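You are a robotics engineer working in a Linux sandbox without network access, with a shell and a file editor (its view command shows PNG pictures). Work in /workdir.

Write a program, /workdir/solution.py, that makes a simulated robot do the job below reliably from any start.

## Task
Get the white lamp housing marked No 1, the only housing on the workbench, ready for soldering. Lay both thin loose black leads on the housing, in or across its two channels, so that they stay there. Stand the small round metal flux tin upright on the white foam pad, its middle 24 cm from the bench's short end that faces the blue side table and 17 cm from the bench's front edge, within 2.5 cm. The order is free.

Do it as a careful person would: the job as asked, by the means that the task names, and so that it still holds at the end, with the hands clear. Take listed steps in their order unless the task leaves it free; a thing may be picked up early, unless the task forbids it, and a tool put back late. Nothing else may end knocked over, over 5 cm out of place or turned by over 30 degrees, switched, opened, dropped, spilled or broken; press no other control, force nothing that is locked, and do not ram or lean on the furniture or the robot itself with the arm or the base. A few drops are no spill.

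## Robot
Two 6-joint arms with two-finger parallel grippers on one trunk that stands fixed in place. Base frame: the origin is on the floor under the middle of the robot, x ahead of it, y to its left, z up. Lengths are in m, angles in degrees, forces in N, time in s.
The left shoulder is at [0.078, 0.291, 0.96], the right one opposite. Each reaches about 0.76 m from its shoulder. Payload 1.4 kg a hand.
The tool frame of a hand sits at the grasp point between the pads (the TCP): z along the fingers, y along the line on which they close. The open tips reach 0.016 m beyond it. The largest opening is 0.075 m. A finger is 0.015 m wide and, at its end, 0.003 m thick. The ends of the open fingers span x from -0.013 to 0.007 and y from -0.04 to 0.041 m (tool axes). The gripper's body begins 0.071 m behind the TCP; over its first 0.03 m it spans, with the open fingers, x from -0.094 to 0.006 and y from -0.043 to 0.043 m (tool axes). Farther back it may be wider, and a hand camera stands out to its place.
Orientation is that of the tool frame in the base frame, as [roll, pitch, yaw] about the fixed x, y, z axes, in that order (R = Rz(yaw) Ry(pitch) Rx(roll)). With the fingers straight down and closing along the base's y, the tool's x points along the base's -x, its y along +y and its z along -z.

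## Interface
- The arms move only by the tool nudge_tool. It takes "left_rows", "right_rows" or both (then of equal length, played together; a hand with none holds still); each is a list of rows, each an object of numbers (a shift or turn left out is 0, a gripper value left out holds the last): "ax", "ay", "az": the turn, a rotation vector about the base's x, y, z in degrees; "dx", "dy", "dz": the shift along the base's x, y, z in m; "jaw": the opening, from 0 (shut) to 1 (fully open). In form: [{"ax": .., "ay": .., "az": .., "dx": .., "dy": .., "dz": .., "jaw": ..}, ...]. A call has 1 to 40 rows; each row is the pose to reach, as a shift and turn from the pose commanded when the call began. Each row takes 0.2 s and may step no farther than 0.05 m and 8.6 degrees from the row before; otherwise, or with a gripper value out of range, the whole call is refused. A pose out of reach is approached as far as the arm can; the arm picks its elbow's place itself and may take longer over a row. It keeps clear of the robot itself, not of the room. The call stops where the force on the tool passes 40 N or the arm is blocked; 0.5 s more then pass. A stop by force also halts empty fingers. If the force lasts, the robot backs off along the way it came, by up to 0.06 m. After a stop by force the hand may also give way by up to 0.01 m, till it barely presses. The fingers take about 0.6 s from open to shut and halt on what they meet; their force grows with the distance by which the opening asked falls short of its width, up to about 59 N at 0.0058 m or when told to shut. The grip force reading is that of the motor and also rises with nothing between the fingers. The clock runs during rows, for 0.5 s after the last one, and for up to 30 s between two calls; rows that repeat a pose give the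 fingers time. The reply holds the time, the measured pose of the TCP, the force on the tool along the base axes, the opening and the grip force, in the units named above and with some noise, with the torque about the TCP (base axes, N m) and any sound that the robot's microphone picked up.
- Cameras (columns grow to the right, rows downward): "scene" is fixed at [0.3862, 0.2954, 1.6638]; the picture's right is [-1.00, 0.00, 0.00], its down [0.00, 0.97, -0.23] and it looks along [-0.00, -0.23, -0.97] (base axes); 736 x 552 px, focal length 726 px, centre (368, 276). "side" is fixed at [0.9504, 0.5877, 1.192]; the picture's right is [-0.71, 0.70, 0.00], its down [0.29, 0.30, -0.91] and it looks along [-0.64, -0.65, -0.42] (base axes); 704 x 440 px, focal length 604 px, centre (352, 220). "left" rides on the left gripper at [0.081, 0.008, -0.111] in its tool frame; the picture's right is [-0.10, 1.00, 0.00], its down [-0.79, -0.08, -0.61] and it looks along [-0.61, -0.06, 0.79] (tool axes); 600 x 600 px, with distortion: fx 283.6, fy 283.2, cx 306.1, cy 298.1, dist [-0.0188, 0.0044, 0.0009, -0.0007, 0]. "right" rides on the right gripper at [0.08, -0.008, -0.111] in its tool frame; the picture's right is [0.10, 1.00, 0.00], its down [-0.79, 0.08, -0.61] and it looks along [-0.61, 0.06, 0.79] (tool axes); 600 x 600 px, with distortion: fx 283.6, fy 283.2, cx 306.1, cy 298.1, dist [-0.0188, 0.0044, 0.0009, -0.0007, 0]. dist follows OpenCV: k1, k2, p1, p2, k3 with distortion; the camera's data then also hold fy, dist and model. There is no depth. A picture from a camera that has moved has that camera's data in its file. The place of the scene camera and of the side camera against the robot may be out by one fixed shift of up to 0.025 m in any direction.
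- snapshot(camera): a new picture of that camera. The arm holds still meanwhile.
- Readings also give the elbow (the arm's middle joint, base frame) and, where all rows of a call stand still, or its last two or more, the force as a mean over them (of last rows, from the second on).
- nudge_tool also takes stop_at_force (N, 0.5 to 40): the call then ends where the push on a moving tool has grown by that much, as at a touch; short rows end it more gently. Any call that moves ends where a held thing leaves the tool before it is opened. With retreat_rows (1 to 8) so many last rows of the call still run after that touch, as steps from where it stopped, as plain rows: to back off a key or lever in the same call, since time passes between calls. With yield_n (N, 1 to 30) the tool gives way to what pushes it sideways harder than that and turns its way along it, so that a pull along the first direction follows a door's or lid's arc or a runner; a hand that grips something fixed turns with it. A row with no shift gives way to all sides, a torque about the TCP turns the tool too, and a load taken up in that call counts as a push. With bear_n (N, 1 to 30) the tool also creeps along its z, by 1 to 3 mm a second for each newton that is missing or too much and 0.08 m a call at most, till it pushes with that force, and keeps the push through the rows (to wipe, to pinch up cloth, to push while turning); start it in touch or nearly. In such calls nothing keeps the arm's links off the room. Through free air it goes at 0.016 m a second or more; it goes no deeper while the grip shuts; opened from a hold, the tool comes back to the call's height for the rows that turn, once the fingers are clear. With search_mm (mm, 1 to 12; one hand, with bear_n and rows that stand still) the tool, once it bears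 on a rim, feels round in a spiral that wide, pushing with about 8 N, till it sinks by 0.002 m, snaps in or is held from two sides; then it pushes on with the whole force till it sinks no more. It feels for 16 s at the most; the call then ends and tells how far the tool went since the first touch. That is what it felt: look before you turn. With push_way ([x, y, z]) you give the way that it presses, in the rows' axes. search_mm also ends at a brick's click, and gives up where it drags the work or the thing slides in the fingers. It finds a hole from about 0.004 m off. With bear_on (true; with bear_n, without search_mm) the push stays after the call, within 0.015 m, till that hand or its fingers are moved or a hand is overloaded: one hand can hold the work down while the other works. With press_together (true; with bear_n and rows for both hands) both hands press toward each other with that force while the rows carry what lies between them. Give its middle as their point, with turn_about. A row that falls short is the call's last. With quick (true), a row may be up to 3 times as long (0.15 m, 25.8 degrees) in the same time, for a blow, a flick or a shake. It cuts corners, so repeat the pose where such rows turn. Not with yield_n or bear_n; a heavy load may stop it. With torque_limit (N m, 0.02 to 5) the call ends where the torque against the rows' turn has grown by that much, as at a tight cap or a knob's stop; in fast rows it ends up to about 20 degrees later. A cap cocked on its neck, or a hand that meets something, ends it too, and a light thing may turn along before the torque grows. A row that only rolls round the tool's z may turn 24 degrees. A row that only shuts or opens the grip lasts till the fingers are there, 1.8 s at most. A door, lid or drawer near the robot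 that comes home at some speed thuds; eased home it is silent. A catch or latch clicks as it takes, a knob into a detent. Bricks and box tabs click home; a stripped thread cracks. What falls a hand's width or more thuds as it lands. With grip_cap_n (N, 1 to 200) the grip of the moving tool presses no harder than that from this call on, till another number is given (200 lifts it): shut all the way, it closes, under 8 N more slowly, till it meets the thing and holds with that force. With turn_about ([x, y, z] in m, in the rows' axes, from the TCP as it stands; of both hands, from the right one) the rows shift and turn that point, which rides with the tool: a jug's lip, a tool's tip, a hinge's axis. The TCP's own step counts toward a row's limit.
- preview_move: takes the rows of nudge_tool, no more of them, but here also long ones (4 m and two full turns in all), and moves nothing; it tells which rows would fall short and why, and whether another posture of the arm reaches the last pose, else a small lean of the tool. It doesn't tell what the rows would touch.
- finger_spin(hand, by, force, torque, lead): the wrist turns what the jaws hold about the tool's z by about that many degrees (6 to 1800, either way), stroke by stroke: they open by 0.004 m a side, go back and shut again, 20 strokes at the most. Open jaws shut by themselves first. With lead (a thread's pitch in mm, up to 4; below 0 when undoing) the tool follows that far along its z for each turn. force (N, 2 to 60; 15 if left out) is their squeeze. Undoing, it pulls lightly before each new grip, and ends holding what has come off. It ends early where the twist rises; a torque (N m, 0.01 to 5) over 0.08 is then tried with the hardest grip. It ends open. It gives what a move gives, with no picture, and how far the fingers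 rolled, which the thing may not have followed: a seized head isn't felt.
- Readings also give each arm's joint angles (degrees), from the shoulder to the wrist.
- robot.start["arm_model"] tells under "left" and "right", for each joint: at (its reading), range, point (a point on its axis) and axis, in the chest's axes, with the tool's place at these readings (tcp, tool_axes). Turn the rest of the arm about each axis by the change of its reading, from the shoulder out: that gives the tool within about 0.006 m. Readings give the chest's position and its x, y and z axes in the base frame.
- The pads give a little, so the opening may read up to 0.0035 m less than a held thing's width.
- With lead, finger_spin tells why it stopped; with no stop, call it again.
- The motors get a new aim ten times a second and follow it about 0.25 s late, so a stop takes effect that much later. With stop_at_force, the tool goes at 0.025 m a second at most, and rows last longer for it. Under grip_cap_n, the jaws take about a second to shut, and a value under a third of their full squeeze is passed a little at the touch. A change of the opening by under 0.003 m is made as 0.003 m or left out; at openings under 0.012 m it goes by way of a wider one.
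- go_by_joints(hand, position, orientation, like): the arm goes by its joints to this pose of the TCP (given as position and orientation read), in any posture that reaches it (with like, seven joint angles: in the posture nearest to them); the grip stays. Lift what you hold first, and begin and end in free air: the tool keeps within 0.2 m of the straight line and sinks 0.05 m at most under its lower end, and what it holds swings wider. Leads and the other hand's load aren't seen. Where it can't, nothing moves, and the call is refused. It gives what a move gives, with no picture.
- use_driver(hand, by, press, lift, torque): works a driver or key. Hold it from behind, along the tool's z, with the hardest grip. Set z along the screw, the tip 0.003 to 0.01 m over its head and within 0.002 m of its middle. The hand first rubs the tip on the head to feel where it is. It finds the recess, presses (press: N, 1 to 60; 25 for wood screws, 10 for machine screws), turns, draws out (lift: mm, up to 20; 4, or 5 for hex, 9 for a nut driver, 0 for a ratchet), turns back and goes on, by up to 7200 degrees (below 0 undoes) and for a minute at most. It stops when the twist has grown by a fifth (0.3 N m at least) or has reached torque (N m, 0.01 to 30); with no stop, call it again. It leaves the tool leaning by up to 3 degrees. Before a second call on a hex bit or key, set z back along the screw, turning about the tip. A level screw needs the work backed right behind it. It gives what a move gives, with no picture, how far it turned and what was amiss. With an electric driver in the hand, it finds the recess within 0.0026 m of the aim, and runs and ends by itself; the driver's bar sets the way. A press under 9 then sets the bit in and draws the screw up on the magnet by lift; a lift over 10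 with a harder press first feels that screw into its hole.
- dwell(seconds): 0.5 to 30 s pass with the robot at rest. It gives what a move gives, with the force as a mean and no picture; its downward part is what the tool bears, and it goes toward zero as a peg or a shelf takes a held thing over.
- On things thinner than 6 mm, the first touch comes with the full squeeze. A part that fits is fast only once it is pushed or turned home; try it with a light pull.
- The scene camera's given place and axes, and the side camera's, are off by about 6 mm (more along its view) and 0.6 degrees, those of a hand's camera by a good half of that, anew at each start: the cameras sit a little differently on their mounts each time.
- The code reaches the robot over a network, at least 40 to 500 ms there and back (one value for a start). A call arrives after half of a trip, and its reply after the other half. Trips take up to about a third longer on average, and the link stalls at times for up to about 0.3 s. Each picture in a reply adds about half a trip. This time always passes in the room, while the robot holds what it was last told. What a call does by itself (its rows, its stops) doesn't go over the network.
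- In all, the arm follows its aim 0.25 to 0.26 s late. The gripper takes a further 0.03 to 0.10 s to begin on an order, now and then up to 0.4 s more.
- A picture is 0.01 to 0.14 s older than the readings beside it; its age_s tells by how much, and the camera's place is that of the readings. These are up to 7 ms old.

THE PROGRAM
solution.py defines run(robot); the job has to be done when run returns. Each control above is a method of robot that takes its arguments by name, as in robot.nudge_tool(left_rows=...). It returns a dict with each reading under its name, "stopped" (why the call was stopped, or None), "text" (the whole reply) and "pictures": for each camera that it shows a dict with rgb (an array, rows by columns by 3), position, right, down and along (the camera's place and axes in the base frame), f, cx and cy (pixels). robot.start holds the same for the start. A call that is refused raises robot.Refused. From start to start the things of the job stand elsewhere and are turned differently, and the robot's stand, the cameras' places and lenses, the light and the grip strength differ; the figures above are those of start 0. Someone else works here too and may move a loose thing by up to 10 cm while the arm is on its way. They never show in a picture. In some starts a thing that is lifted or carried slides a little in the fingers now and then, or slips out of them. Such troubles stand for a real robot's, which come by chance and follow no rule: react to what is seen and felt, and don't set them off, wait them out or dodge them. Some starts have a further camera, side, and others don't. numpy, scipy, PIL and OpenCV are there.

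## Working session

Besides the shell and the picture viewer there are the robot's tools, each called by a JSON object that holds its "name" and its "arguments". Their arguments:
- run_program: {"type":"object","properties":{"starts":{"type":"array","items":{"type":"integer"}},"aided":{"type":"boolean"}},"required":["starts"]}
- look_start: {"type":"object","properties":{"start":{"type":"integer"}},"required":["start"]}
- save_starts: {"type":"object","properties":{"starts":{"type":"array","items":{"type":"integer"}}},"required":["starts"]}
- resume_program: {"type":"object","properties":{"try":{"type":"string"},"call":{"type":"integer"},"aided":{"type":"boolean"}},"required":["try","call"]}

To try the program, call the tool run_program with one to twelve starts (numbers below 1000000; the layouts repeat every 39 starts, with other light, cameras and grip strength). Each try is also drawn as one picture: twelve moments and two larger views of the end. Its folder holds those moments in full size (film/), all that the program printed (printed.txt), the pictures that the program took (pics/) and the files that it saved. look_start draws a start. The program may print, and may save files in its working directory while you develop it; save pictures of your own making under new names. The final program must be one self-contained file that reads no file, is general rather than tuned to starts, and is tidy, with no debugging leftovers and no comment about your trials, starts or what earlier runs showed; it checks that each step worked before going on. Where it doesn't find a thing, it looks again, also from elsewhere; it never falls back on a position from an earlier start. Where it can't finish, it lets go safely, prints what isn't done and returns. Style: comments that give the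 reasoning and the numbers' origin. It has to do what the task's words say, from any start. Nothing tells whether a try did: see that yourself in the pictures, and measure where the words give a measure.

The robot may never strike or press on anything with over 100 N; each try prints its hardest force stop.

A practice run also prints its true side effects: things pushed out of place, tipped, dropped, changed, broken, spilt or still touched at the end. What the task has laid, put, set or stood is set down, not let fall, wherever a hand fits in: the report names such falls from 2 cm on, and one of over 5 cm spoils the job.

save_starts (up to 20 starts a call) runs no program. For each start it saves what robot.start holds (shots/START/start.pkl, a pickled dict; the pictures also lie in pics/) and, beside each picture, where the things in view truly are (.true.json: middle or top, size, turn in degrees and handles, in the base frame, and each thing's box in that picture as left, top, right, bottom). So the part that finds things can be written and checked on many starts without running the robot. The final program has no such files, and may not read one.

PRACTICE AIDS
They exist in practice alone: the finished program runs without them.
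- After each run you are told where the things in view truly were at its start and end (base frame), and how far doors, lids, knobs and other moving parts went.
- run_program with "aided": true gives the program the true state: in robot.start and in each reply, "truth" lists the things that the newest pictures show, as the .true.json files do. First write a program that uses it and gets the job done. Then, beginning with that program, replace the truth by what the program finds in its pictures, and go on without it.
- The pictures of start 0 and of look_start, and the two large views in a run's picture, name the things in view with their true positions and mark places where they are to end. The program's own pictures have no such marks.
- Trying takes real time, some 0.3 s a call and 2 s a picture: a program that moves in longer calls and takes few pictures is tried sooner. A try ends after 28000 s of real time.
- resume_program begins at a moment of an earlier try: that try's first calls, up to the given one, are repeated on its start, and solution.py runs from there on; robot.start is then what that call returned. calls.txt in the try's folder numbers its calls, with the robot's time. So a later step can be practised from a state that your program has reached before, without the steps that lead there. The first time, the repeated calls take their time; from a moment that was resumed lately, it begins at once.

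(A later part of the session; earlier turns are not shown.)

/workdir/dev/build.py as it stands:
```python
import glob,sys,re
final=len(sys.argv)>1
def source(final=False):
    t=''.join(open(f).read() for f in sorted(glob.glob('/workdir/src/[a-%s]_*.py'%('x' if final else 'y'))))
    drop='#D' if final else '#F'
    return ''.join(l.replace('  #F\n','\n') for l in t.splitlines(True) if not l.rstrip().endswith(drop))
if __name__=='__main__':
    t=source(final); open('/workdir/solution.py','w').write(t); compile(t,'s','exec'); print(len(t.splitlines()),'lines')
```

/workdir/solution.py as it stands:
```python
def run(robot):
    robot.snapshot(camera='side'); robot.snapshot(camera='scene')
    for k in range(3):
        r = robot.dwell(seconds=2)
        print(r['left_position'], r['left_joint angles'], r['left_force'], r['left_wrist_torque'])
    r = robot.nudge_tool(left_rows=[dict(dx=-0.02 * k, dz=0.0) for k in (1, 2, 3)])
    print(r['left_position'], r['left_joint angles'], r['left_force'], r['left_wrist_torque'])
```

```bash
cd /workdir && python3 dev/build.py && wc -l src/*.py solution.py && cat src/a_base.py src/b_see.py
```

```text
1140 lines
   118 src/a_base.py
   105 src/b_see.py
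   106 src/c_leads.py
   106 src/d_tin.py
   227 src/e_arm.py
   102 src/f_plan.py
   348 src/g_job.py
    30 src/y_debug.py
  1140 solution.py
  2282 total
import contextlib
import itertools

import cv2
import numpy as np
from scipy import ndimage
from scipy.spatial import cKDTree
from scipy.spatial.transform import Rotation

UP = np.array([0.0, 0.0, 1.0])
BENCH_Z = 0.760
PAD_Z = 0.762
LEAD_Z = 0.766
HOUSING_Z = 0.811
FLANGE = np.array([0.0709, 0.0491])
GASKET = np.array([0.0618, 0.0154])
CHANNEL_OFFSET = 0.0226
WORK_AREA = np.array([[0.25, -0.35], [0.90, 0.58]])


def turn(axis, degrees):
    """Rotation matrices about one axis, for an angle or an array of angles."""
    vector = np.radians(degrees)[..., None] * np.asarray(axis, float)
    return Rotation.from_rotvec(vector.reshape(-1, 3)).as_matrix().reshape(vector.shape + (3,))


def heading(degrees):
    angle = np.radians(degrees)
    return np.stack([np.cos(angle), np.sin(angle), 0 * angle], -1)


def bearing(vector):
    return np.degrees(np.arctan2(vector[..., 1], vector[..., 0]))


def at_height(xy, z):
    xy = np.asarray(xy, float)[..., :2]
    return np.concatenate([xy, np.broadcast_to(z, xy.shape[:-1])[..., None]], -1)


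def polyline(corners, step=0.004):
    corners = np.asarray(corners, float)
    return np.vstack([np.linspace(a, b, int(np.linalg.norm(b - a) / step) + 2)
                      for a, b in zip(corners, corners[1:])])


def climb(score, start, spread, rounds=14, size=300):
    """Maximise score (rows of parameters -> values) by sampling round the best rows so far."""
    rng = np.random.default_rng(0)
    spread = np.asarray(spread, float)
    best = start + spread * rng.normal(size=(4 * size, len(spread)))
    values = score(best)
    for k in range(rounds):
        keep = np.argsort(-values)[:size // 10]
        best, values = best[keep], values[keep]
        a, b, c = best[rng.integers(len(best), size=(3, size))]
        trial = a + 0.6 * (b - c) + 0.3 * 0.8 ** k * spread * rng.normal(size=a.shape)
        best, values = np.vstack([best, trial]), np.r_[values, score(trial)]
    return best[values.argmax()], values.max()


class View:
    """One picture with the geometry of its camera."""

    def __init__(self, picture, shift=0.0):
        self.rgb = picture["rgb"].astype(np.float32)
        self.position = np.array(picture["position"]) + shift
        self.axes = np.array([picture["right"], picture["down"], picture["along"]])
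        self.focal = np.array([picture["f"], picture.get("fy", picture["f"])])
        self.centre = np.array([picture["cx"], picture["cy"]])
        self.dist = picture.get("dist", np.zeros(5))
        self.hidden = np.zeros(self.rgb.shape[:2], np.float32)

    def project(self, points):
        local = (points - self.position) @ self.axes.T
        depth = np.maximum(local[..., 2], 1e-3)
        x, y = np.clip(local[..., 0] / depth, -2, 2), np.clip(local[..., 1] / depth, -2, 2)
        k1, k2, p1, p2, k3 = self.dist
        r2 = x * x + y * y
        gain = 1 + r2 * (k1 + r2 * (k2 + r2 * k3))
        return self.centre + self.focal * np.stack([x * gain + 2 * p1 * x * y + p2 * (r2 + 2 * x * x),
                                                    y * gain + p1 * (r2 + 2 * y * y) + 2 * p2 * x * y], -1)

    def shade(self, blur=0.6):
        """Log brightness, in which contrasts don't depend on the light."""
        return np.log(cv2.GaussianBlur(self.rgb.mean(2), (0, 0), blur) + 10)


def lookup(image, pixels, outside=0.0):
    """Bilinear samples of an image at an array of (column, row) pairs."""
    grid = pixels.reshape(-1, pixels.shape[-2], 2).astype(np.float32)
    values = cv2.remap(image, grid, None, cv2.INTER_LINEAR, borderValue=(outside,) * 4)
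    return values.reshape(pixels.shape[:-1] + image.shape[2:])


class Chart:
    """A view redrawn from straight above on a level plane: rows along x, columns along y."""

    def __init__(self, view, z, area=WORK_AREA, pitch=0.001):
        self.low, self.pitch, self.z = np.asarray(area[0])[:2], pitch, z
        axes = [np.arange(area[0][k], area[1][k], pitch) for k in (0, 1)]
        self.xy = np.stack(np.meshgrid(*axes, indexing="ij"), -1)
        pixels = view.project(at_height(self.xy, z))
        self.rgb = lookup(view.rgb, pixels)
        self.seen = lookup(view.hidden, pixels, 1.0) < 0.01
        self.matt = cv2.morphologyEx(self.rgb, cv2.MORPH_OPEN, self.disc(0.003))
        bright = self.matt[self.seen] if self.seen.any() else np.ones((1, 3))
        self.white = np.median(bright[bright[:, 1] >= np.percentile(bright[:, 1], 85)], axis=0)

    def disc(self, radius):
        return cv2.getStructuringElement(cv2.MORPH_ELLIPSE, (2 * round(radius / self.pitch) + 1,) * 2)

    def tone(self, image):
        """Log colour against the white of the pad, free of exposure and colour cast."""
        return np.log((image + 8) / (self.white + 8)).astype(np.float32)

    def at(self, image, points):
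        return lookup(image.astype(np.float32), ((points[..., :2] - self.low) / self.pitch)[..., ::-1])


def find_bench(view):
    """The front corner at the short end, and the directions from it into the bench."""
    chart = Chart(view, BENCH_Z)
    tone = cv2.GaussianBlur(chart.tone(chart.matt), (0, 0), 1.0)
    brown = np.where(chart.seen & (tone[..., 1] < -0.35), tone[..., 0] - tone[..., 2], np.nan)
    middle = WORK_AREA.mean(0)
    depth, run = np.arange(-0.33, 0.0, 0.001), np.arange(-0.46, 0.46, 0.002)

    def strip(angle):
        grid = middle + depth[:, None, None] * heading(angle)[:2] + run[:, None] * heading(angle + 90)[:2]
        band = chart.at(brown, grid)
        ridge = band - np.maximum(np.roll(band, 9, 0), np.roll(band, -9, 0))
        return np.clip(np.nan_to_num(ridge), 0, 0.25) / 0.25, grid

    angle = max(np.arange(-15.0, 15.1, 1.0), key=lambda a: strip(a)[0].sum(1).max())
    angle = max(angle + np.arange(-0.75, 0.8, 0.25), key=lambda a: strip(a)[0].sum(1).max())
    ridge, grid = strip(angle)
    row = ndimage.gaussian_filter1d(ridge.sum(1), 2).argmax()
    if ridge[row].sum() * 0.002 < 0.10:
        return None
    inward, along = heading(angle)[:2], heading(angle + 90)[:2]
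    band = grid[row] + np.arange(0.008, 0.14, 0.002)[:, None, None] * inward
    colour = chart.at(tone, band)
    plain = (chart.at(chart.seen, band) > 0.99)
    pad = ndimage.binary_opening(plain & (colour[..., 1] > -0.3), np.ones((15, 40)))
    if not pad.any():
        return None
    pad = ndimage.binary_dilation(pad, iterations=3)
    plain &= ~pad
    glint = chart.at(cv2.blur(np.float32(chart.tone(chart.rgb)[..., 1] - tone[..., 1] > 0.3), (2, 2)), band)

    def step(values, width):
        """What each place along the edge has just before it, less what it has just after."""
        kernel = np.r_[np.ones(width), 0, -np.ones(width)] / width
        return ndimage.correlate1d(values, kernel, axis=min(1, values.ndim - 1))

    usable = ndimage.minimum_filter1d(plain, 7, axis=1)
    count = usable.sum(0) + 10
    change = np.linalg.norm(step(np.stack([colour[..., 1], 4 * (colour[..., 0] - colour[..., 1]),
                                           4 * (colour[..., 2] - colour[..., 1])], -1), 3), axis=-1)
    cues = np.array([(np.minimum(change / 0.3, 1) * usable).sum(0) / count,
                     np.clip(step((glint * plain).sum(0) / (plain.sum(0) + 10), 8) / 0.1, 0, 1),
                     np.clip(step(ridge[row - 2:row + 3].max(0), 12) / 0.7, 0, 1)])
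    pad_end = np.flatnonzero(pad.any(0))[-1]
    total = cues.sum(0) * (run > run[pad_end] - 0.01) * (usable.sum(0) > 8)
    column = total.argmax()
    D('  bench', cues[:, column], ridge[row].sum() * 0.002, angle, np.where(np.abs(run-run[column])>0.015,total,0).max())  #D
    if total[column] < 0.8:
        return None
    return grid[row, column] - 0.0045 * inward, inward, -along


def housing_pattern(a, b):
    """Log brightness of the housing's top at a along it and b across; nan beside it."""
    local = np.abs(np.stack([a, np.abs(b) - CHANNEL_OFFSET], -1))
    value = np.where((local < GASKET + 0.001).all(-1), -1.0, 0.0)
    return np.where((np.abs(a) < FLANGE[0]) & (np.abs(b) < FLANGE[1]), value, np.nan)


def placed(points, poses):
    """Model points under many poses: rows of x, y, z, yaw and two tilts (degrees)."""
    R = Rotation.from_euler("zxy", poses[:, 3:6], degrees=True).as_matrix()
    return poses[:, None, :3] + points @ R.transpose(0, 2, 1)


def find_housing(view, area=WORK_AREA, tilt=0.0):
    """The middle of the housing's top as x, y, z, yaw of its long side and two tilts."""
    chart = Chart(view, HOUSING_Z, area, 0.002)
    tone = np.clip(chart.tone(chart.rgb)[..., 1], -0.8, -0.2) + 0.5
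    tone = np.where(chart.seen, tone, 0).astype(np.float32)
    u, v = np.meshgrid(*[np.arange(-44, 45) * chart.pitch] * 2, indexing="ij")
    best = (-1.0,)
    for yaw in range(0, 180, 5):
        c, s = heading(yaw)[:2]
        pattern = housing_pattern(u * c + v * s, v * c - u * s)
        kernel = np.nan_to_num(pattern - np.nanmean(pattern))
        match = cv2.filter2D(tone, -1, kernel / np.abs(kernel).sum(), borderType=cv2.BORDER_CONSTANT)
        best = max(best, (match.max(), yaw, match.argmax()))
    start = np.r_[chart.xy.reshape(-1, 2)[best[2]], HOUSING_Z, best[1], 0, 0]

    def frame(half, grow, offsets=(CHANNEL_OFFSET, -CHANNEL_OFFSET)):
        t, one = np.linspace(-0.8, 0.8, 9), np.ones(9)
        side = np.vstack([np.c_[t * half[0], one * (half[1] + grow)], np.c_[one * (half[0] + grow), t * half[1]]])
        return at_height(np.vstack([sign * side + [0, offset] for offset in offsets for sign in (1, -1)]), 0.0)

    def fit(pairs, blur, start, spread):
        light, dark = (np.vstack(points) for points in zip(*pairs))
        shade = view.shade(blur)

        def score(poses):
            a, b = (lookup(shade, view.project(placed(points, poses))) for points in (light, dark))
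            return np.tanh(2 * (a - b)).mean(1)

        return climb(score, start, spread, size=200)

    broad = [(frame(GASKET, 0.004), frame(GASKET, -0.006)), (frame(FLANGE, -0.002, [0]), frame(FLANGE, 0.002, [0]))]
    fine = [(frame(GASKET, 0.003), frame(GASKET, 0)), (frame(GASKET, -0.0022), frame(GASKET, 0)),
            (frame(GASKET, -0.0022), frame(GASKET, -0.005))]
    spread = np.array([0.004, 0.004, 0.012, 2.0, tilt, tilt])
    pose, value = fit(broad, 2.0, start, spread)
    pose, value = fit(broad + fine, 0.6, pose, spread * [0.4, 0.4, 0.7, 0.5, 0.5, 0.5])
    D('  housing', pose, best[0], value)  #D
    return pose if value > 0.3 else None
```

```bash
cd /workdir && cat src/c_leads.py src/d_tin.py
```

```text
def find_cable(view, area=WORK_AREA):
    """Points of the iron's yellow cable."""
    chart = Chart(view, LEAD_Z, area, 0.002)
    tone = chart.tone(chart.rgb)
    yellow = (tone[..., 1] - tone[..., 2] > 0.55) & (tone[..., 0] - tone[..., 1] < 0.3) & (tone[..., 1] > -0.7)
    broad = cv2.dilate(cv2.erode(np.uint8(yellow), chart.disc(0.008)), chart.disc(0.014))
    return chart.xy[yellow & chart.seen & (broad == 0)]


def trace(chart, ridge, middle, yaw, bend):
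    """Follow a dark line from a rough arc to both of its ends; gives its points and their strength."""
    run, aside = np.arange(-0.13, 0.131, 0.002), np.arange(-0.04, 0.0401, 0.001)
    arc = middle + run[:, None] * heading(yaw)[:2] + (bend * run ** 2 / 2)[:, None] * heading(yaw + 90)[:2]
    grid = arc[:, None] + aside[:, None] * heading(yaw + 90)[:2]
    gain = chart.at(ridge, grid) - 0.3
    centre = len(run) // 2
    halves = []
    for part in (gain[centre:], gain[centre::-1]):
        total, choices = np.zeros(len(aside)), []
        for row in part[::-1]:
            options = np.stack([np.zeros_like(total), np.roll(total, 1) - 0.25, total, np.roll(total, -1) - 0.25])
            choices.append(options.argmax(0))
            total = row + options.max(0)
        halves.append((total, choices[::-1]))
    first = np.argmax(halves[0][0] + halves[1][0] - 100 * (np.abs(aside) > 0.005))
    cells = []
    for sign, (_, choices) in zip((1, -1), halves):
        column = first
        for k, choice in enumerate(choices):
            cells.append((centre + sign * k, column))
            if choice[column] == 0:
                break
            column = (column + choice[column] - 2) % len(aside)
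    rows, columns = np.array(sorted(set(cells))).T
    if len(rows) < 10:
        return None, 0.0
    offset = np.polyval(np.polyfit(run[rows], aside[columns], 4), run[rows])
    return arc[rows] + offset[:, None] * heading(yaw + 90)[:2], gain[rows, columns].mean() + 0.3


def dark_lines(chart, darkness=0.55):
    """How much each place looks like a thin black line on a lighter ground, from 0 to 1."""
    green = cv2.GaussianBlur(chart.tone(chart.matt)[..., 1], (0, 0), 0.7)
    ground = cv2.morphologyEx(green, cv2.MORPH_CLOSE, chart.disc(0.007))
    ridge = np.clip((ground - green - 0.15) / 0.45, 0, 1) * np.clip((-darkness - green) / 0.3, 0, 1)
    return ridge * (ground > -1.15) * ndimage.binary_erosion(chart.seen, iterations=3)


def find_leads(chart, allowed, yaws=range(0, 180, 5), cover=0.8):
    """Centre lines of the thin black leads, the clearest first."""
    ridge, faint = dark_lines(chart) * allowed, dark_lines(chart, 0.25) * allowed
    D.ridge = chart, ridge.copy()  #D
    run, leads = np.linspace(-0.05, 0.05, 26), []
    for _ in range(4):
        broad, seeds = cv2.dilate(ridge, chart.disc(0.002)), chart.xy[::2, ::2][ridge[::2, ::2] > 0.5]
        if not len(seeds):
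            break
        best = (0.0,)
        for yaw, bend in itertools.product(yaws, (-6, -3, 0, 3, 6)):
            shape = run[:, None] * heading(yaw)[:2] + (bend * run ** 2 / 2)[:, None] * heading(yaw + 90)[:2]
            share = chart.at(broad, seeds[:, None] + shape).mean(1)
            best = max(best, (share.max(), share.argmax(), yaw, bend))
        D('  lead candidate', best[0], seeds[best[1]])  #D
        if best[0] < cover:
            break
        line, strength = trace(chart, faint, seeds[best[1]], *best[2:])
        if line is None:
            break
        D('    strength', strength, 'length', np.linalg.norm(line[-1] - line[0]))  #D
        if 0.085 < np.linalg.norm(line[-1] - line[0]) < 0.19:
            leads.append(line)
        near = np.zeros(ridge.shape, np.uint8)
        cv2.polylines(near, [np.int32((line - chart.low)[:, ::-1] / chart.pitch)], False, 1, 9)
        ridge[near > 0] = 0
    return leads


def track_lead(view, line, about, aside, lengthwise):
    """How far a lead lies from its expected line, judged near the point about; None if it isn't there."""
    chart = Chart(view, LEAD_Z, [line.min(0) - 0.07, line.max(0) + 0.07])
    ridge, seen = dark_lines(chart, 0.4), ndimage.binary_erosion(chart.seen, iterations=5)
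    along, across = heading(bearing(line[-1] - line[0]) + np.array([0.0, 90.0]))[:, :2]
    a, b, twist = options(np.linspace(-lengthwise, lengthwise, 1 + round(lengthwise / 0.0025)),
                          np.linspace(-aside, aside, 61), range(-10, 11, 2))
    shifts = a[:, None] * along + b[:, None] * across
    lines = about + shifts[:, None] + (line - about) @ turn(UP, twist)[:, :2, :2].transpose(0, 2, 1)
    weight = (0.5 if lengthwise else 0.1) + np.exp(-(np.linalg.norm(line - about, axis=1) / 0.03) ** 2)
    match = chart.at(np.where(seen, cv2.GaussianBlur(ridge, (0, 0), 1.5), 0.5), lines) @ weight / weight.sum()
    best = (match - 50 * (shifts ** 2).sum(1)).argmax()
    visible = chart.at(seen, lines[best][None])
    found = chart.at(cv2.dilate(ridge, chart.disc(0.005)), lines[best][None])
    D('  track', a[best], b[best], twist[best], 'seen', visible.mean(), 'cover', (found * visible).sum() / (visible.sum() + 1e-9))  #D
    return shifts[best] if visible.mean() > 0.3 and (found * visible).sum() > 0.75 * visible.sum() else None


def within(pose, half, points, margin=0.0):
    """Which points lie over a rectangle with these half sides."""
    local = (points[..., :2] - pose[:2]) @ turn(UP, pose[3])[:2, :2]
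    return (np.abs(local) < half + margin).all(-1)


def raised(view, xy, z, height):
    """Where the rays through points at the level z pass the level height."""
    return view.position[:2] + (xy - view.position[:2]) * (view.position[2] - height) / (view.position[2] - z)


PLATE = np.array([0.087, 0.0605])
PLATE_Z = 0.772
STAND_RODS = [
    (0.004, [(0.051, -0.038, 0.83), (-0.003, -0.038, 0.83), (-0.012, -0.004, 0.83), (-0.014, 0.03, 0.83), (0.05, 0.05, 0.815)]),
    (0.006, [(0.011, 0.051, 0.772), (0.063, 0.052, 0.845), (0.085, 0.051, 0.772), (0.045, 0.051, 0.80)]),
    (0.006, [(0.008, -0.041, 0.772), (0.053, -0.041, 0.855), (0.085, -0.041, 0.772), (0.045, -0.041, 0.80)]),
    (0.024, [(0.031, -0.066, 0.862), (0.098, -0.050, 0.82)]),
    (0.013, [(0.013, -0.068, 0.86), (-0.009, -0.074, 0.863), (-0.097, -0.105, 0.876), (-0.125, -0.112, 0.879)]),
    (0.004, [(-0.125, -0.112, 0.875), (-0.097, -0.113, 0.80), (-0.087, -0.11, 0.77)])]
TIN_RADIUS, TIN_HEIGHT, FLUX_DEPTH = 0.031, 0.023, 0.011


def find_stand(view, bench):
    """The soldering stand's pose, from its dark, warm-coloured plate and the iron's cream handle."""
    chart = Chart(view, PLATE_Z, pitch=0.002)
    tone = chart.tone(cv2.GaussianBlur(view.rgb, (0, 0), 1.0))
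    warm = tone[..., 0] - tone[..., 2]
    dark = np.float32((warm > 0.0) & (tone[..., 1] < -0.8) | (tone[..., 1] < -1.4)) * (1 - view.hidden)
    cream = np.float32((warm > 0.1) & (warm < 0.55) & (tone[..., 1] > -0.6))
    corners = np.array([[1, 1], [1, -1], [-1, -1], [-1, 1], [1, 1]])
    parts = [(1.0, dark, at_height(polyline(corners * (PLATE - 0.005), 0.01), PLATE_Z)),
             (-1.0, dark, at_height(polyline(corners * (PLATE + 0.006), 0.01), PLATE_Z)),
             (0.4, dark, polyline(STAND_RODS[3][1])),
             (0.4, cream, polyline([(-0.04, -0.085, 0.868), (-0.09, -0.102, 0.875)]))]
    mass = cv2.blur(lookup(dark, view.project(at_height(chart.xy, PLATE_Z))), (50, 50))
    mass *= on_bench(bench, chart.xy, 0.08) * cv2.dilate(np.float32(chart.tone(chart.matt)[..., 1] > -0.3), chart.disc(0.08))

    def score(rows):
        poses = np.c_[rows[:, :2], 0 * rows[:, 2], rows[:, 2], 0 * rows[:, :2]]
        return sum(weight * lookup(image, view.project(placed(points, poses))).mean(1) for weight, image, points in parts)

    middle = chart.xy.reshape(-1, 2)[mass.argmax()]
    pose, value = max((climb(score, np.r_[middle, yaw], [0.025, 0.025, 25], size=150) for yaw in range(0, 360, 60)),
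                      key=lambda found: found[1])
    D('  stand', pose, value)  #D
    return np.r_[pose[:2], 0, pose[2], 0, 0] if value > 1.0 else None


def on_bench(bench, points, margin):
    corner, inward, along = bench
    return ((points[..., :2] - corner) @ inward > margin) & ((points[..., :2] - corner) @ along > margin)


def fit_tin(view, rim, spread):
    """Pose of the tin's rim near a guess, from the bright rim, the flux's edge and the foot."""
    radial = heading(np.arange(0, 360, 6.0))

    def flanks(radius, depth, width):
        """Points on a circle of the tin, and beside it as the camera sees it: inside and outside."""
        circle = radius * radial - depth * UP
        normal = np.cross(np.cross(UP, radial), view.position - rim - circle)
        normal *= width / np.linalg.norm(normal, axis=1, keepdims=True)
        return circle, circle - normal, circle + normal

    toward = (view.position - rim) / (view.position - rim)[2]
    near = radial @ toward[:3] > 0.15 * np.linalg.norm(toward[:2]) + 0.05
    lip = flanks(TIN_RADIUS, 0.001, 0.0023)
    flux = flanks(TIN_RADIUS - 0.0033, FLUX_DEPTH, 0.0015)
    open_to_view = np.linalg.norm((flux[1] - flux[1][:, 2:] * toward)[:, :2], axis=1) < TIN_RADIUS - 0.003
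    foot = flanks(TIN_RADIUS - 0.002, TIN_HEIGHT, 0.0015)
    groups = [*lip, flux[1][open_to_view], flux[2][open_to_view], foot[1][near], foot[2][near]]
    points, cuts = np.vstack(groups), np.cumsum([len(group) for group in groups])[:-1]
    shade = view.shade()

    def score(rows):
        values = lookup(shade, view.project(placed(points, np.insert(rows, 3, 0, axis=1))))
        top, inner, outer, paste, wall, side, ground = np.split(values, cuts, axis=1)
        terms = [np.maximum(top - inner, 0), np.abs(top - outer), paste - wall, 0.6 * np.abs(side - ground)]
        return np.tanh(3 * np.hstack(terms)).mean(1)

    found, value = climb(score, np.r_[rim, 0, 0], spread, rounds=18)
    return np.insert(found, 3, 0), value


def find_tin(view, area, rim_height, least=1.2):
    """The rim's middle: a pale, yellowish disc inside a darker ring that fits the tin's outline."""
    chart = Chart(view, PAD_Z + TIN_HEIGHT, area, 0.002)
    tone = chart.tone(cv2.GaussianBlur(chart.matt, (0, 0), 0.7))
    yellow, light = tone[..., 1] - tone[..., 2], tone[..., 1]
    flux = np.clip((yellow + 0.03) / 0.15, 0, 1) * (yellow < 0.6) * (tone[..., 0] - light < 0.13) * (light > -1.05)
    flux = cv2.blur(np.float32(flux * chart.seen), (15, 15))
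    pale, dark = cv2.blur(light, (4, 4)), cv2.erode(light, chart.disc(0.004))
    ring = [np.clip(chart.at(pale, chart.xy + 0.018 * way) - chart.at(dark, chart.xy + 0.031 * way), -0.1, 0.3) / 0.3
            for way in heading(np.arange(0, 360, 22.5))[:, :2]]
    promise = np.mean(ring, axis=0) * np.sqrt(np.maximum(flux, 0))
    found = []
    for _ in range(5):
        middle = chart.xy.reshape(-1, 2)[promise.argmax()]
        if promise.max() > 0.2:
            pose, value = fit_tin(view, np.r_[middle, rim_height(middle)], [0.004, 0.004, 0, 0, 0])
            found.append((value + promise.max(), pose[:3]))
            D('  tin candidate', pose[:2], value, promise.max()) if value + promise.max() > 1.1 else 0  #D
        promise[np.linalg.norm(chart.xy - middle, axis=-1) < 0.03] = 0
    value, rim = max(found, key=lambda f: f[0], default=(0, None))
    return rim if value > least else None


def track_tin(view, rim, spread):
    """The tin's pose near where it is expected, as a hand's camera sees it, and how well it fits."""
    guesses = [rim]
    if spread > 0.008:
        guesses.append(find_tin(view, [rim[:2] - 0.09, rim[:2] + 0.09], lambda xy: rim[2], 0.0))
    return max((fit_tin(view, guess, [min(spread, 0.008)] * 3 + [3, 3]) for guess in guesses if guess is not None),
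               key=lambda found: found[1])
```

```bash
cd /workdir && cat src/e_arm.py
```

```text
TIP = np.array([0.006, 0.0, 0.016])
FULL_OPENING = 0.075
HELD = (0.0007, 0.0075)
FINGER_Z = np.array([-0.06, -0.04, -0.016, 0.0, 0.014, 0.016])
FINGER_THICK = np.array([0.030, 0.0205, 0.0099, 0.0058, 0.0036, 0.003])
FINGER_BACK = np.array([-0.094, -0.07, -0.042, -0.024, -0.008, -0.007])
FINGER_RELIEF = np.array([0.009, 0.0066, 0.0033, 0.0015, 0.0006, 0.0005])
HAND_BOXES = [((-0.098, -0.045, -0.085), (0.006, 0.045, -0.058)), ((-0.098, -0.03, -0.19), (-0.014, 0.03, -0.085)),
              ((-0.014, -0.012, -0.116), (0.07, 0.012, -0.106)), ((0.067, -0.022, -0.126), (0.096, 0.022, -0.096))]
JOINT_LAG = np.array([0.22, 0.85, 0.5, 0.35, 0.25, 0.27])
ELBOW, LEAST_BEND = 2, 24.0


class Setback(Exception):
    """A step didn't go as planned; the hand withdraws and the bench is surveyed afresh."""


def attitude(yaw, lean):
    """Fingers down, their ends swung by lean toward the heading yaw, closing level across it."""
    return turn(UP, yaw) @ turn([0, 1, 0], -np.asarray(lean, float)) @ np.diag([-1.0, 1.0, -1.0])


def rotvec(matrices):
    return Rotation.from_matrix(matrices).as_rotvec()


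def box(low, high, step):
    sides = [np.linspace(a, b, int((b - a) / step) + 2) for a, b in zip(low, high)]
    points = np.stack(np.meshgrid(*sides), -1).reshape(-1, 3)
    return points[((points == low) | (points == high)).any(1)]


def finger_points(opening):
    """Surface points of one finger in the tool frame; the other is its mirror image in y."""
    points = []
    for z in np.linspace(0.016, -0.06, 13):
        thick, back = np.interp(z, FINGER_Z, FINGER_THICK), np.interp(z, FINGER_Z, FINGER_BACK)
        points.append(polyline([(TIP[0], opening / 2, z), (TIP[0], opening / 2 + thick, z),
                                (back, opening / 2 + thick, z), (back, opening / 2, z)], 0.009))
    return np.unique(np.vstack(points), axis=0)


def hand_points(opening):
    """Surface points of the whole hand, from the fingertip."""
    finger = finger_points(opening)
    return np.vstack([finger, finger * [1, -1, 1]] + [box(*corners, 0.016) for corners in HAND_BOXES]) - TIP


def descent(J, error):
    """Damped least-squares joint steps in degrees; each row of J is one joint's effect."""
    return np.degrees(np.linalg.solve(J @ J.transpose(0, 2, 1) + 2e-5 * np.eye(6), J @ error[..., None]))[..., 0]


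class Chain:
    """Kinematics of one arm up to the fingertip, for many postures at a time."""

    def __init__(self, start, name):
        model, chest, axes = start["arm_model"][name], np.array(start["chest position"]), np.array(start["chest axes"])
        self.used = np.diff(model["range"])[:, 0] > 0
        self.zero, self.range = np.array(model["at"])[self.used], np.array(model["range"])[self.used]
        self.points = chest + np.array(model["point"])[self.used] @ axes
        self.axes = np.array(model["axis"])[self.used] @ axes
        self.axes /= np.linalg.norm(self.axes, axis=1, keepdims=True)
        self.R = Rotation.from_matrix((np.array(model["tool_axes"]) @ axes).T).as_matrix()
        self.tip = chest + np.array(model["tcp"]) @ axes + self.R @ TIP

    def forward(self, q, joints=False):
        R, shift, points, axes = np.tile(np.eye(3), (len(q), 1, 1)), np.zeros((len(q), 3)), [], []
        for point, axis, angle in zip(self.points, self.axes, (q - self.zero).T):
            points.append(R @ point + shift)
            axes.append(R @ axis)
            R = R @ turn(axis, angle)
            shift = points[-1] - R @ point
        pose = R @ self.tip + shift, R @ self.R
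        return pose + (np.stack(points, 1), np.stack(axes, 1)) if joints else pose

    def solve(self, tips, Rs, seed=None, spare=3.0):
        """Joint angles for the poses, kept spare degrees inside their ranges, and which poses they reach."""
        tips, Rs = np.reshape(tips, (-1, 3)), np.reshape(Rs, (-1, 3, 3))
        q = np.zeros((len(tips), 6)) + (self.zero * [0, 1, 1, 1, 1, 0] if seed is None else seed)
        limits = self.range + spare * np.array([1, -1])
        if spare:
            limits[ELBOW, 0] = LEAST_BEND + 3 * spare
        q = np.clip(q, *limits.T)
        for _ in range(30):
            tip, R, points, axes = self.forward(q, True)
            error = np.hstack([tips - tip, 0.06 * rotvec(Rs @ R.transpose(0, 2, 1))])
            J = np.concatenate([np.cross(axes, tip[:, None] - points), 0.06 * axes], 2)
            step = descent(J, error)
            held = (q <= limits[:, 0]) & (step < 0) | (q >= limits[:, 1]) & (step > 0)
            if held.any():
                step = descent(J * ~held[..., None], error)
            largest = np.abs(step).max(1, keepdims=True)
            q = np.clip(q + step * 25 / np.maximum(largest, 25), *limits.T)
            if largest.max() < 0.005:
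                break
        return q, np.linalg.norm(error, axis=1) < 0.0005

    def line(self, q, tip, R=None, pace=0.02):
        """Postures that take the fingertip from the posture q straight to a pose."""
        (tip0,), (R0,) = self.forward(q[None])
        swing = np.zeros(3) if R is None else rotvec(R @ R0.T)
        count = int(max(np.linalg.norm(tip - tip0) / pace, np.linalg.norm(swing) / 0.1)) + 1
        share = np.linspace(0, 1, count + 1)[1:, None]
        return self.solve(tip0 + share * (tip - tip0), Rotation.from_rotvec(share * swing).as_matrix() @ R0, q)[0]

    def sweep(self, q, goal, pace):
        """Postures evenly between two others; unlike a straight line, they keep within the joints' ranges."""
        tips, Rs = self.forward(np.linspace(q, goal, 9))
        length = np.linalg.norm(np.diff(tips, axis=0), axis=1).sum()
        swing = np.linalg.norm(rotvec(Rs[1:] @ Rs[:-1].transpose(0, 2, 1)), axis=1).sum()
        return np.linspace(q, goal, int(max(length / pace, swing / 0.11)) + 2)[1:]


class Hand:
    def __init__(self, robot, name):
        self.robot, self.name, self.chain = robot, name, Chain(robot.start, name)
        self.mount = np.zeros(3)
        self.load = self.refuge = None
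        self.tried = []
        self.note(robot.start)
        self.aim = self.q
        side = np.sign(self.chain.points[0, 1])
        self.rest = self.chain.solve(self.chain.points[0] + [0.16, 0.24 * side, 0.08], attitude(52.0 * side, 0.0))[0][0]

    def note(self, reply):
        self.R = Rotation.from_euler("xyz", reply[self.name + "_orientation"], degrees=True).as_matrix()
        self.tip = reply[self.name + "_position"] + self.R @ TIP
        self.opening = reply[self.name + "_opening"]
        self.q = self.chain.solve(self.tip, self.R, np.array(reply[self.name + "_joint angles"])[self.chain.used], 0)[0][0]

    def parked(self):
        return np.abs(self.q - self.rest).max() < 6

    def send(self, aims, jaw=None):
        """Play joint aims as rows."""
        aims = np.vstack([self.chain.sweep(a, b, 0.045) for a, b in zip(np.vstack([self.aim, aims]), aims)])
        for first in range(0, len(aims), 40):
            part = aims[first:first + 40]
            tips, Rs = self.chain.forward(np.vstack([self.aim, part]))
            tcp = tips - Rs @ TIP
            moves = np.hstack([tcp[1:] - tcp[0], np.degrees(rotvec(Rs[1:] @ Rs[0].T))])
            rows = [dict(zip(("dx", "dy", "dz", "ax", "ay", "az"), move)) for move in moves.tolist()]
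            if jaw is not None:
                rows = [dict(row, jaw=jaw / FULL_OPENING) for row in rows]
            self.aim, before = part[-1], self.aim
            try:
                self.play(rows)
            except self.robot.Refused as why:
                self.aim = before
                raise Setback(f"a move was refused: {why}")

    def play(self, rows):
        reply = self.robot.nudge_tool(**{self.name + "_rows": rows})
        self.note(reply)
        D.moved(self, self.chain.forward(self.aim[None])[0][0], reply)  #D
        if reply["stopped"] and "measured" in reply["stopped"]:
            self.aim = self.q
        if self.load is not None and self.opening < HELD[0]:
            self.load = None
            raise Setback("the thing slipped from the fingers")
        if reply["stopped"]:
            raise Setback(reply["stopped"])

    def follow(self, path, jaw=None):
        """Move through free air along postures."""
        aims, lead = [], self.aim - self.q
        for step, q in zip(np.diff(np.vstack([self.q, path]), axis=0), path):
            lead = np.where(np.abs(step) > 0.04, JOINT_LAG * np.sign(step), lead)
            aims.append(q + lead)
        self.send(np.array(aims), jaw)
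        self.aim = self.aim + 0.5 * (self.q - path[-1])
        D('       miss', ((self.tip - self.chain.forward(path[-1:])[0][0]) * 1000).round(), 'elbow', round(self.q[2]))  #D

    def move(self, tip, R=None, jaw=None, pace=0.02):
        self.follow(self.chain.line(self.q, tip, R, pace), jaw)

    def grip(self, opening):
        self.play([{"jaw": opening / FULL_OPENING}])

    def touch_down(self, floor):
        """Sink in 5 mm steps till two of them together gain under 3.5 mm; False if floor comes first."""
        q, tip, R, heights = self.q, self.tip, self.R, []
        while self.tip[2] > floor and tip[2] > floor - 0.02:
            tip = tip - 0.005 * UP
            goal = self.chain.solve(tip, R, q)[0][0]
            self.send((goal + JOINT_LAG * np.sign(goal - q))[None])
            q = goal
            heights.append(self.tip[2])
            if len(heights) > 2 and heights[-3] - heights[-1] < 0.0035:
                return True
        return False

    def ease(self):
        """Take the push off what the hand touches."""
        self.send(self.q[None])

    def view(self, picture=None):
        picture = picture or self.robot.snapshot(camera=self.name)["pictures"][self.name]
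        view = View(picture, -self.R @ self.mount)
        finger = finger_points(self.opening)
        for points in (finger, finger * [1, -1, 1], box(*HAND_BOXES[0], 0.02) * [1, 1.3, 1], box(*HAND_BOXES[1], 0.02)):
            outline = cv2.convexHull(np.int32(view.project(self.tip + (points - TIP) @ self.R.T)))
            cv2.fillConvexPoly(view.hidden, outline, 1.0)
        return view

    def calibrate(self, shots):
        """Find how far the camera sits from its stated place, by the outline of the open fingers."""
        z, half, edge, inward = np.linspace(0.014, -0.035, 12), FULL_OPENING / 2, [], []
        for side in (-1, 1):
            edge += [np.c_[0 * z + TIP[0], side * (half + np.interp(z, FINGER_Z, FINGER_THICK)), z],
                     np.c_[np.interp(z, FINGER_Z, FINGER_BACK), side * (half + np.interp(z, FINGER_Z, FINGER_RELIEF)), z],
                     [(TIP[0], side * (half + 0.0017), 0.0167)] * 3]
            inward += [[(0, -side, 0)] * len(z), [(0, side, 0)] * len(z), [(-0.7, 0, -0.7)] * 3]
        edge, inward = np.vstack(edge) - TIP, 0.0007 * np.vstack(inward)
        shots = [(view, np.log(cv2.GaussianBlur(view.rgb, (0, 0), 1.0) + 10), tip, R) for view, tip, R in shots]

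        def score(shifts):
            total = 0
            for view, colour, tip, R in shots:
                a, b = (lookup(colour, view.project(tip + (edge + way * inward + shifts[:, None]) @ R.T)) for way in (1, -1))
                total = total + np.tanh(2 * np.abs(a - b).mean(-1)).mean(1)
            return total

        self.mount = climb(score, np.zeros(3), [0.0035] * 3)[0]
```

```bash
cd /workdir && cat src/f_plan.py src/y_debug.py dev/build.py
```

```text
class Obstacles:
    """What stands on the bench, as balls; shift is how far from them a hand's camera has found the things."""

    def __init__(self, parts):
        self.tree = cKDTree(np.vstack([np.zeros((1, 3))] + [points for _, points in parts]))
        self.radii = np.concatenate([[0.0]] + [np.full(len(points), radius) for radius, points in parts] + [[0.0]])
        self.shift = np.zeros(3)

    def gap(self, points, tips, Rs):
        """For each pose, how near the points that ride with the hand come to anything (up to 4 cm)."""
        world = tips[:, None] + points @ Rs.transpose(0, 2, 1) - self.shift
        distance, nearest = self.tree.query(world, distance_upper_bound=0.06)
        lever = np.linalg.norm(points, axis=1)
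        room = np.minimum(distance - self.radii[nearest], np.where(lever > 0.1, world[..., 2] - PAD_Z, np.inf))
        return (room - 0.05 * lever).min(1).clip(max=0.04)


def options(*ranges):
    return np.array(list(itertools.product(*ranges)), float).T


def pose_cost(hand, tips, Rs, points, obstacles, cost):
    """Add to cost what tight room is worth; poses out of reach, also from 4 cm higher, cost infinitely much."""
    q, able = hand.chain.solve(tips, Rs, spare=6)
    cost = np.where(able, cost + ((52 - q[:, ELBOW]).clip(0) / 15) ** 2, np.inf)
    for tip, R in hand.tried:
        cost += 2 * np.exp(-((tips - tip) ** 2).sum(1) / 0.02 ** 2 - ((Rs - R) ** 2).sum((1, 2)) / 0.5 ** 2)
    if able.any():
        gap = obstacles.gap(points, tips[able], Rs[able])
        above = hand.chain.solve(tips[able] + 0.04 * UP, Rs[able], q[able])[1]
        cost[able] += np.where(above & (gap > 0.0), 10 * (1 - gap / 0.015).clip(0) ** 2, np.inf)
    return cost


def lead_grasps(hand, line, obstacles):
    """Ways to pinch a lead, the best first: cost, tip, attitude, opening, the lead as it then lies in the hand."""
    shift, sense, skew, lean = options(range(-18, 19, 6), (0, 180), range(-60, 61, 15), range(10, 46, 7))
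    index = np.int32(len(line) // 2 + shift).clip(4, len(line) - 5)
    tips = at_height(line[index], PAD_Z)
    Rs = attitude(bearing(line[index + 4] - line[index - 4]) + sense + skew, lean)
    openings = 0.026 + 0.0003 * np.abs(skew)
    cost = (shift / 12) ** 2 + (skew / 25) ** 2 + ((lean - 17) / 20) ** 2
    for opening in np.unique(openings):
        some = openings == opening
        cost[some] = pose_cost(hand, tips[some], Rs[some], hand_points(opening), obstacles, cost[some])
    return [(cost[k], tips[k], Rs[k], openings[k], (at_height(line, PAD_Z + 0.003) - tips[k]) @ turn(UP, skew[k]).T @ Rs[k])
            for k in np.argsort(cost)[:40] if np.isfinite(cost[k])]


def lead_place(hand, R, load, housing, laid, obstacles):
    """The best way to lay the held lead across both channels: cost, tip and attitude."""
    slot, sense, slant = options(np.arange(-0.04, 0.041, 0.01), (0, 180), range(-40, 41, 10))
    flat = load @ R.T
    turns = turn(UP, housing[3] + 90 + sense + slant - bearing(flat[-1] - flat[0]))
    lines = flat @ turns.transpose(0, 2, 1)
    tips = at_height(housing[:2] + slot[:, None] * heading(housing[3])[:2] - lines.mean(1)[:, :2], HOUSING_Z)
    cost = (slant / 20) ** 2 + ((np.abs(slot) - 0.02) / 0.015) ** 2
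    if laid:
        apart = cKDTree(np.vstack(laid)).query((tips[:, None] + lines)[..., :2])[0].min(1)
        cost += 10 * (1 - apart / 0.022).clip(0) ** 2
    else:
        cost += 0.3 * (slot * (heading(housing[3]) @ (hand.chain.points[0] - housing[:3])) > 0)
    cost = pose_cost(hand, tips + 0.018 * UP, turns @ R, hand_points(0.016), obstacles, cost)
    best = cost.argmin()
    return cost[best], tips[best], turns[best] @ R


PINCH_DEPTH, PINCH_OPENING = 0.010, 0.021


def tin_points(rim):
    ring = (TIN_RADIUS + 0.001) * heading(np.arange(0, 360, 12.0))
    return rim + np.vstack([ring, ring - TIN_HEIGHT * UP, 0.5 * ring - TIN_HEIGHT * UP])


def wall_point(rim, R, side):
    """Where the fingertips pinch the wall: on the line of closing, down by the flux."""
    return rim + side * (TIN_RADIUS - 0.002) * R[..., 1] - PINCH_DEPTH * UP


def tin_plan(hand, rim, spots, obstacles):
    """The best way to pinch the tin and stand it on the first of the spots that allows it.

    Gives the cost, the side of the wall, the attitude, the spot and the attitude there.
    """
    side, yaw, lean = options((1, -1), range(-180, 180, 6), range(10, 50, 3))
    Rs, points = attitude(yaw, lean), hand_points(PINCH_OPENING)
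    cost = pose_cost(hand, wall_point(rim, Rs, side[:, None]), Rs, points, obstacles, ((lean - 20) / 25) ** 2)
    if np.isinf(cost.min()):
        return (np.inf,)
    grasp, swing = options(np.argsort(cost)[:min(60, np.isfinite(cost).sum())], range(-90, 91, 15))
    grasp = np.int32(grasp)
    turned = turn(UP, swing) @ Rs[grasp]
    for spot in spots:
        total = pose_cost(hand, wall_point(spot, turned, side[grasp, None]), turned, points, obstacles,
                          cost[grasp] + (swing / 90) ** 2)
        best = total.argmin()
        if total[best] < cost.min() + 4:
            return total[best], side[grasp[best]], Rs[grasp[best]], spot, turned[best]
    return (np.inf,)


class Debug:
    f=None; peeks=True; blind=False
    def __call__(s,*a):
        def fm(x):
            if isinstance(x,(float,np.floating)): return f'{x:.4g}'
            if isinstance(x,np.ndarray): return '['+' '.join(f'{v:.4f}'.rstrip('0') for v in x.ravel())+']'
            if isinstance(x,list): return '('+', '.join(map(fm,x))+')'
            return str(x)
        if s.f: print(*map(fm,a),file=s.f,flush=True)
    def yl(s,R): return int(round(bearing(-R[:,0]+R[:,2]))),int(round(np.degrees(np.arccos(-R[2,2]))))
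    def moved(s,hand,aim,r): s(f'      #{s.n} t{r["time_s"]:.0f}',hand.name[0],hand.tip,'aim',(aim-hand.tip).round(3),'F',np.round(r[hand.name+'_force']),'op',hand.opening,r['stopped'] or '')
    def peek(s,hand):
        if s.peeks: hand.robot.snapshot(camera=hand.name)
    def begin(s,robot):
        import pickle
        s.f=open('log.txt','w'); s.n=0; rec=open('calls.pkl','wb')
        def slim(r): return {**r,'pictures':{c:{k:v for k,v in p.items() if k!='rgb'} for c,p in r['pictures'].items()}}
        pickle.dump(('start',{},slim(robot.start)),rec); seen={}
        class Proxy:
            start=robot.start; Refused=robot.Refused
            def __getattr__(p,name):
                def call(**kw):
                    s.n+=1; r=getattr(robot,name)(**kw); pickle.dump((name,kw,slim(r)),rec); rec.flush()
                    if name=='snapshot': s(f'    pic #{s.n}',kw['camera'])
                    return r
                return call
        return Proxy()
D=Debug()
import glob,sys,re
final=len(sys.argv)>1
def source(final=False):
    t=''.join(open(f).read() for f in sorted(glob.glob('/workdir/src/[a-%s]_*.py'%('x' if final else 'y'))))
    drop='#D' if final else '#F'
    return ''.join(l.replace('  #F\n','\n') for l in t.splitlines(True) if not l.rstrip().endswith(drop))
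if __name__=='__main__':
    t=source(final); open('/workdir/solution.py','w').write(t); compile(t,'s','exec'); print(len(t.splitlines()),'lines')
```

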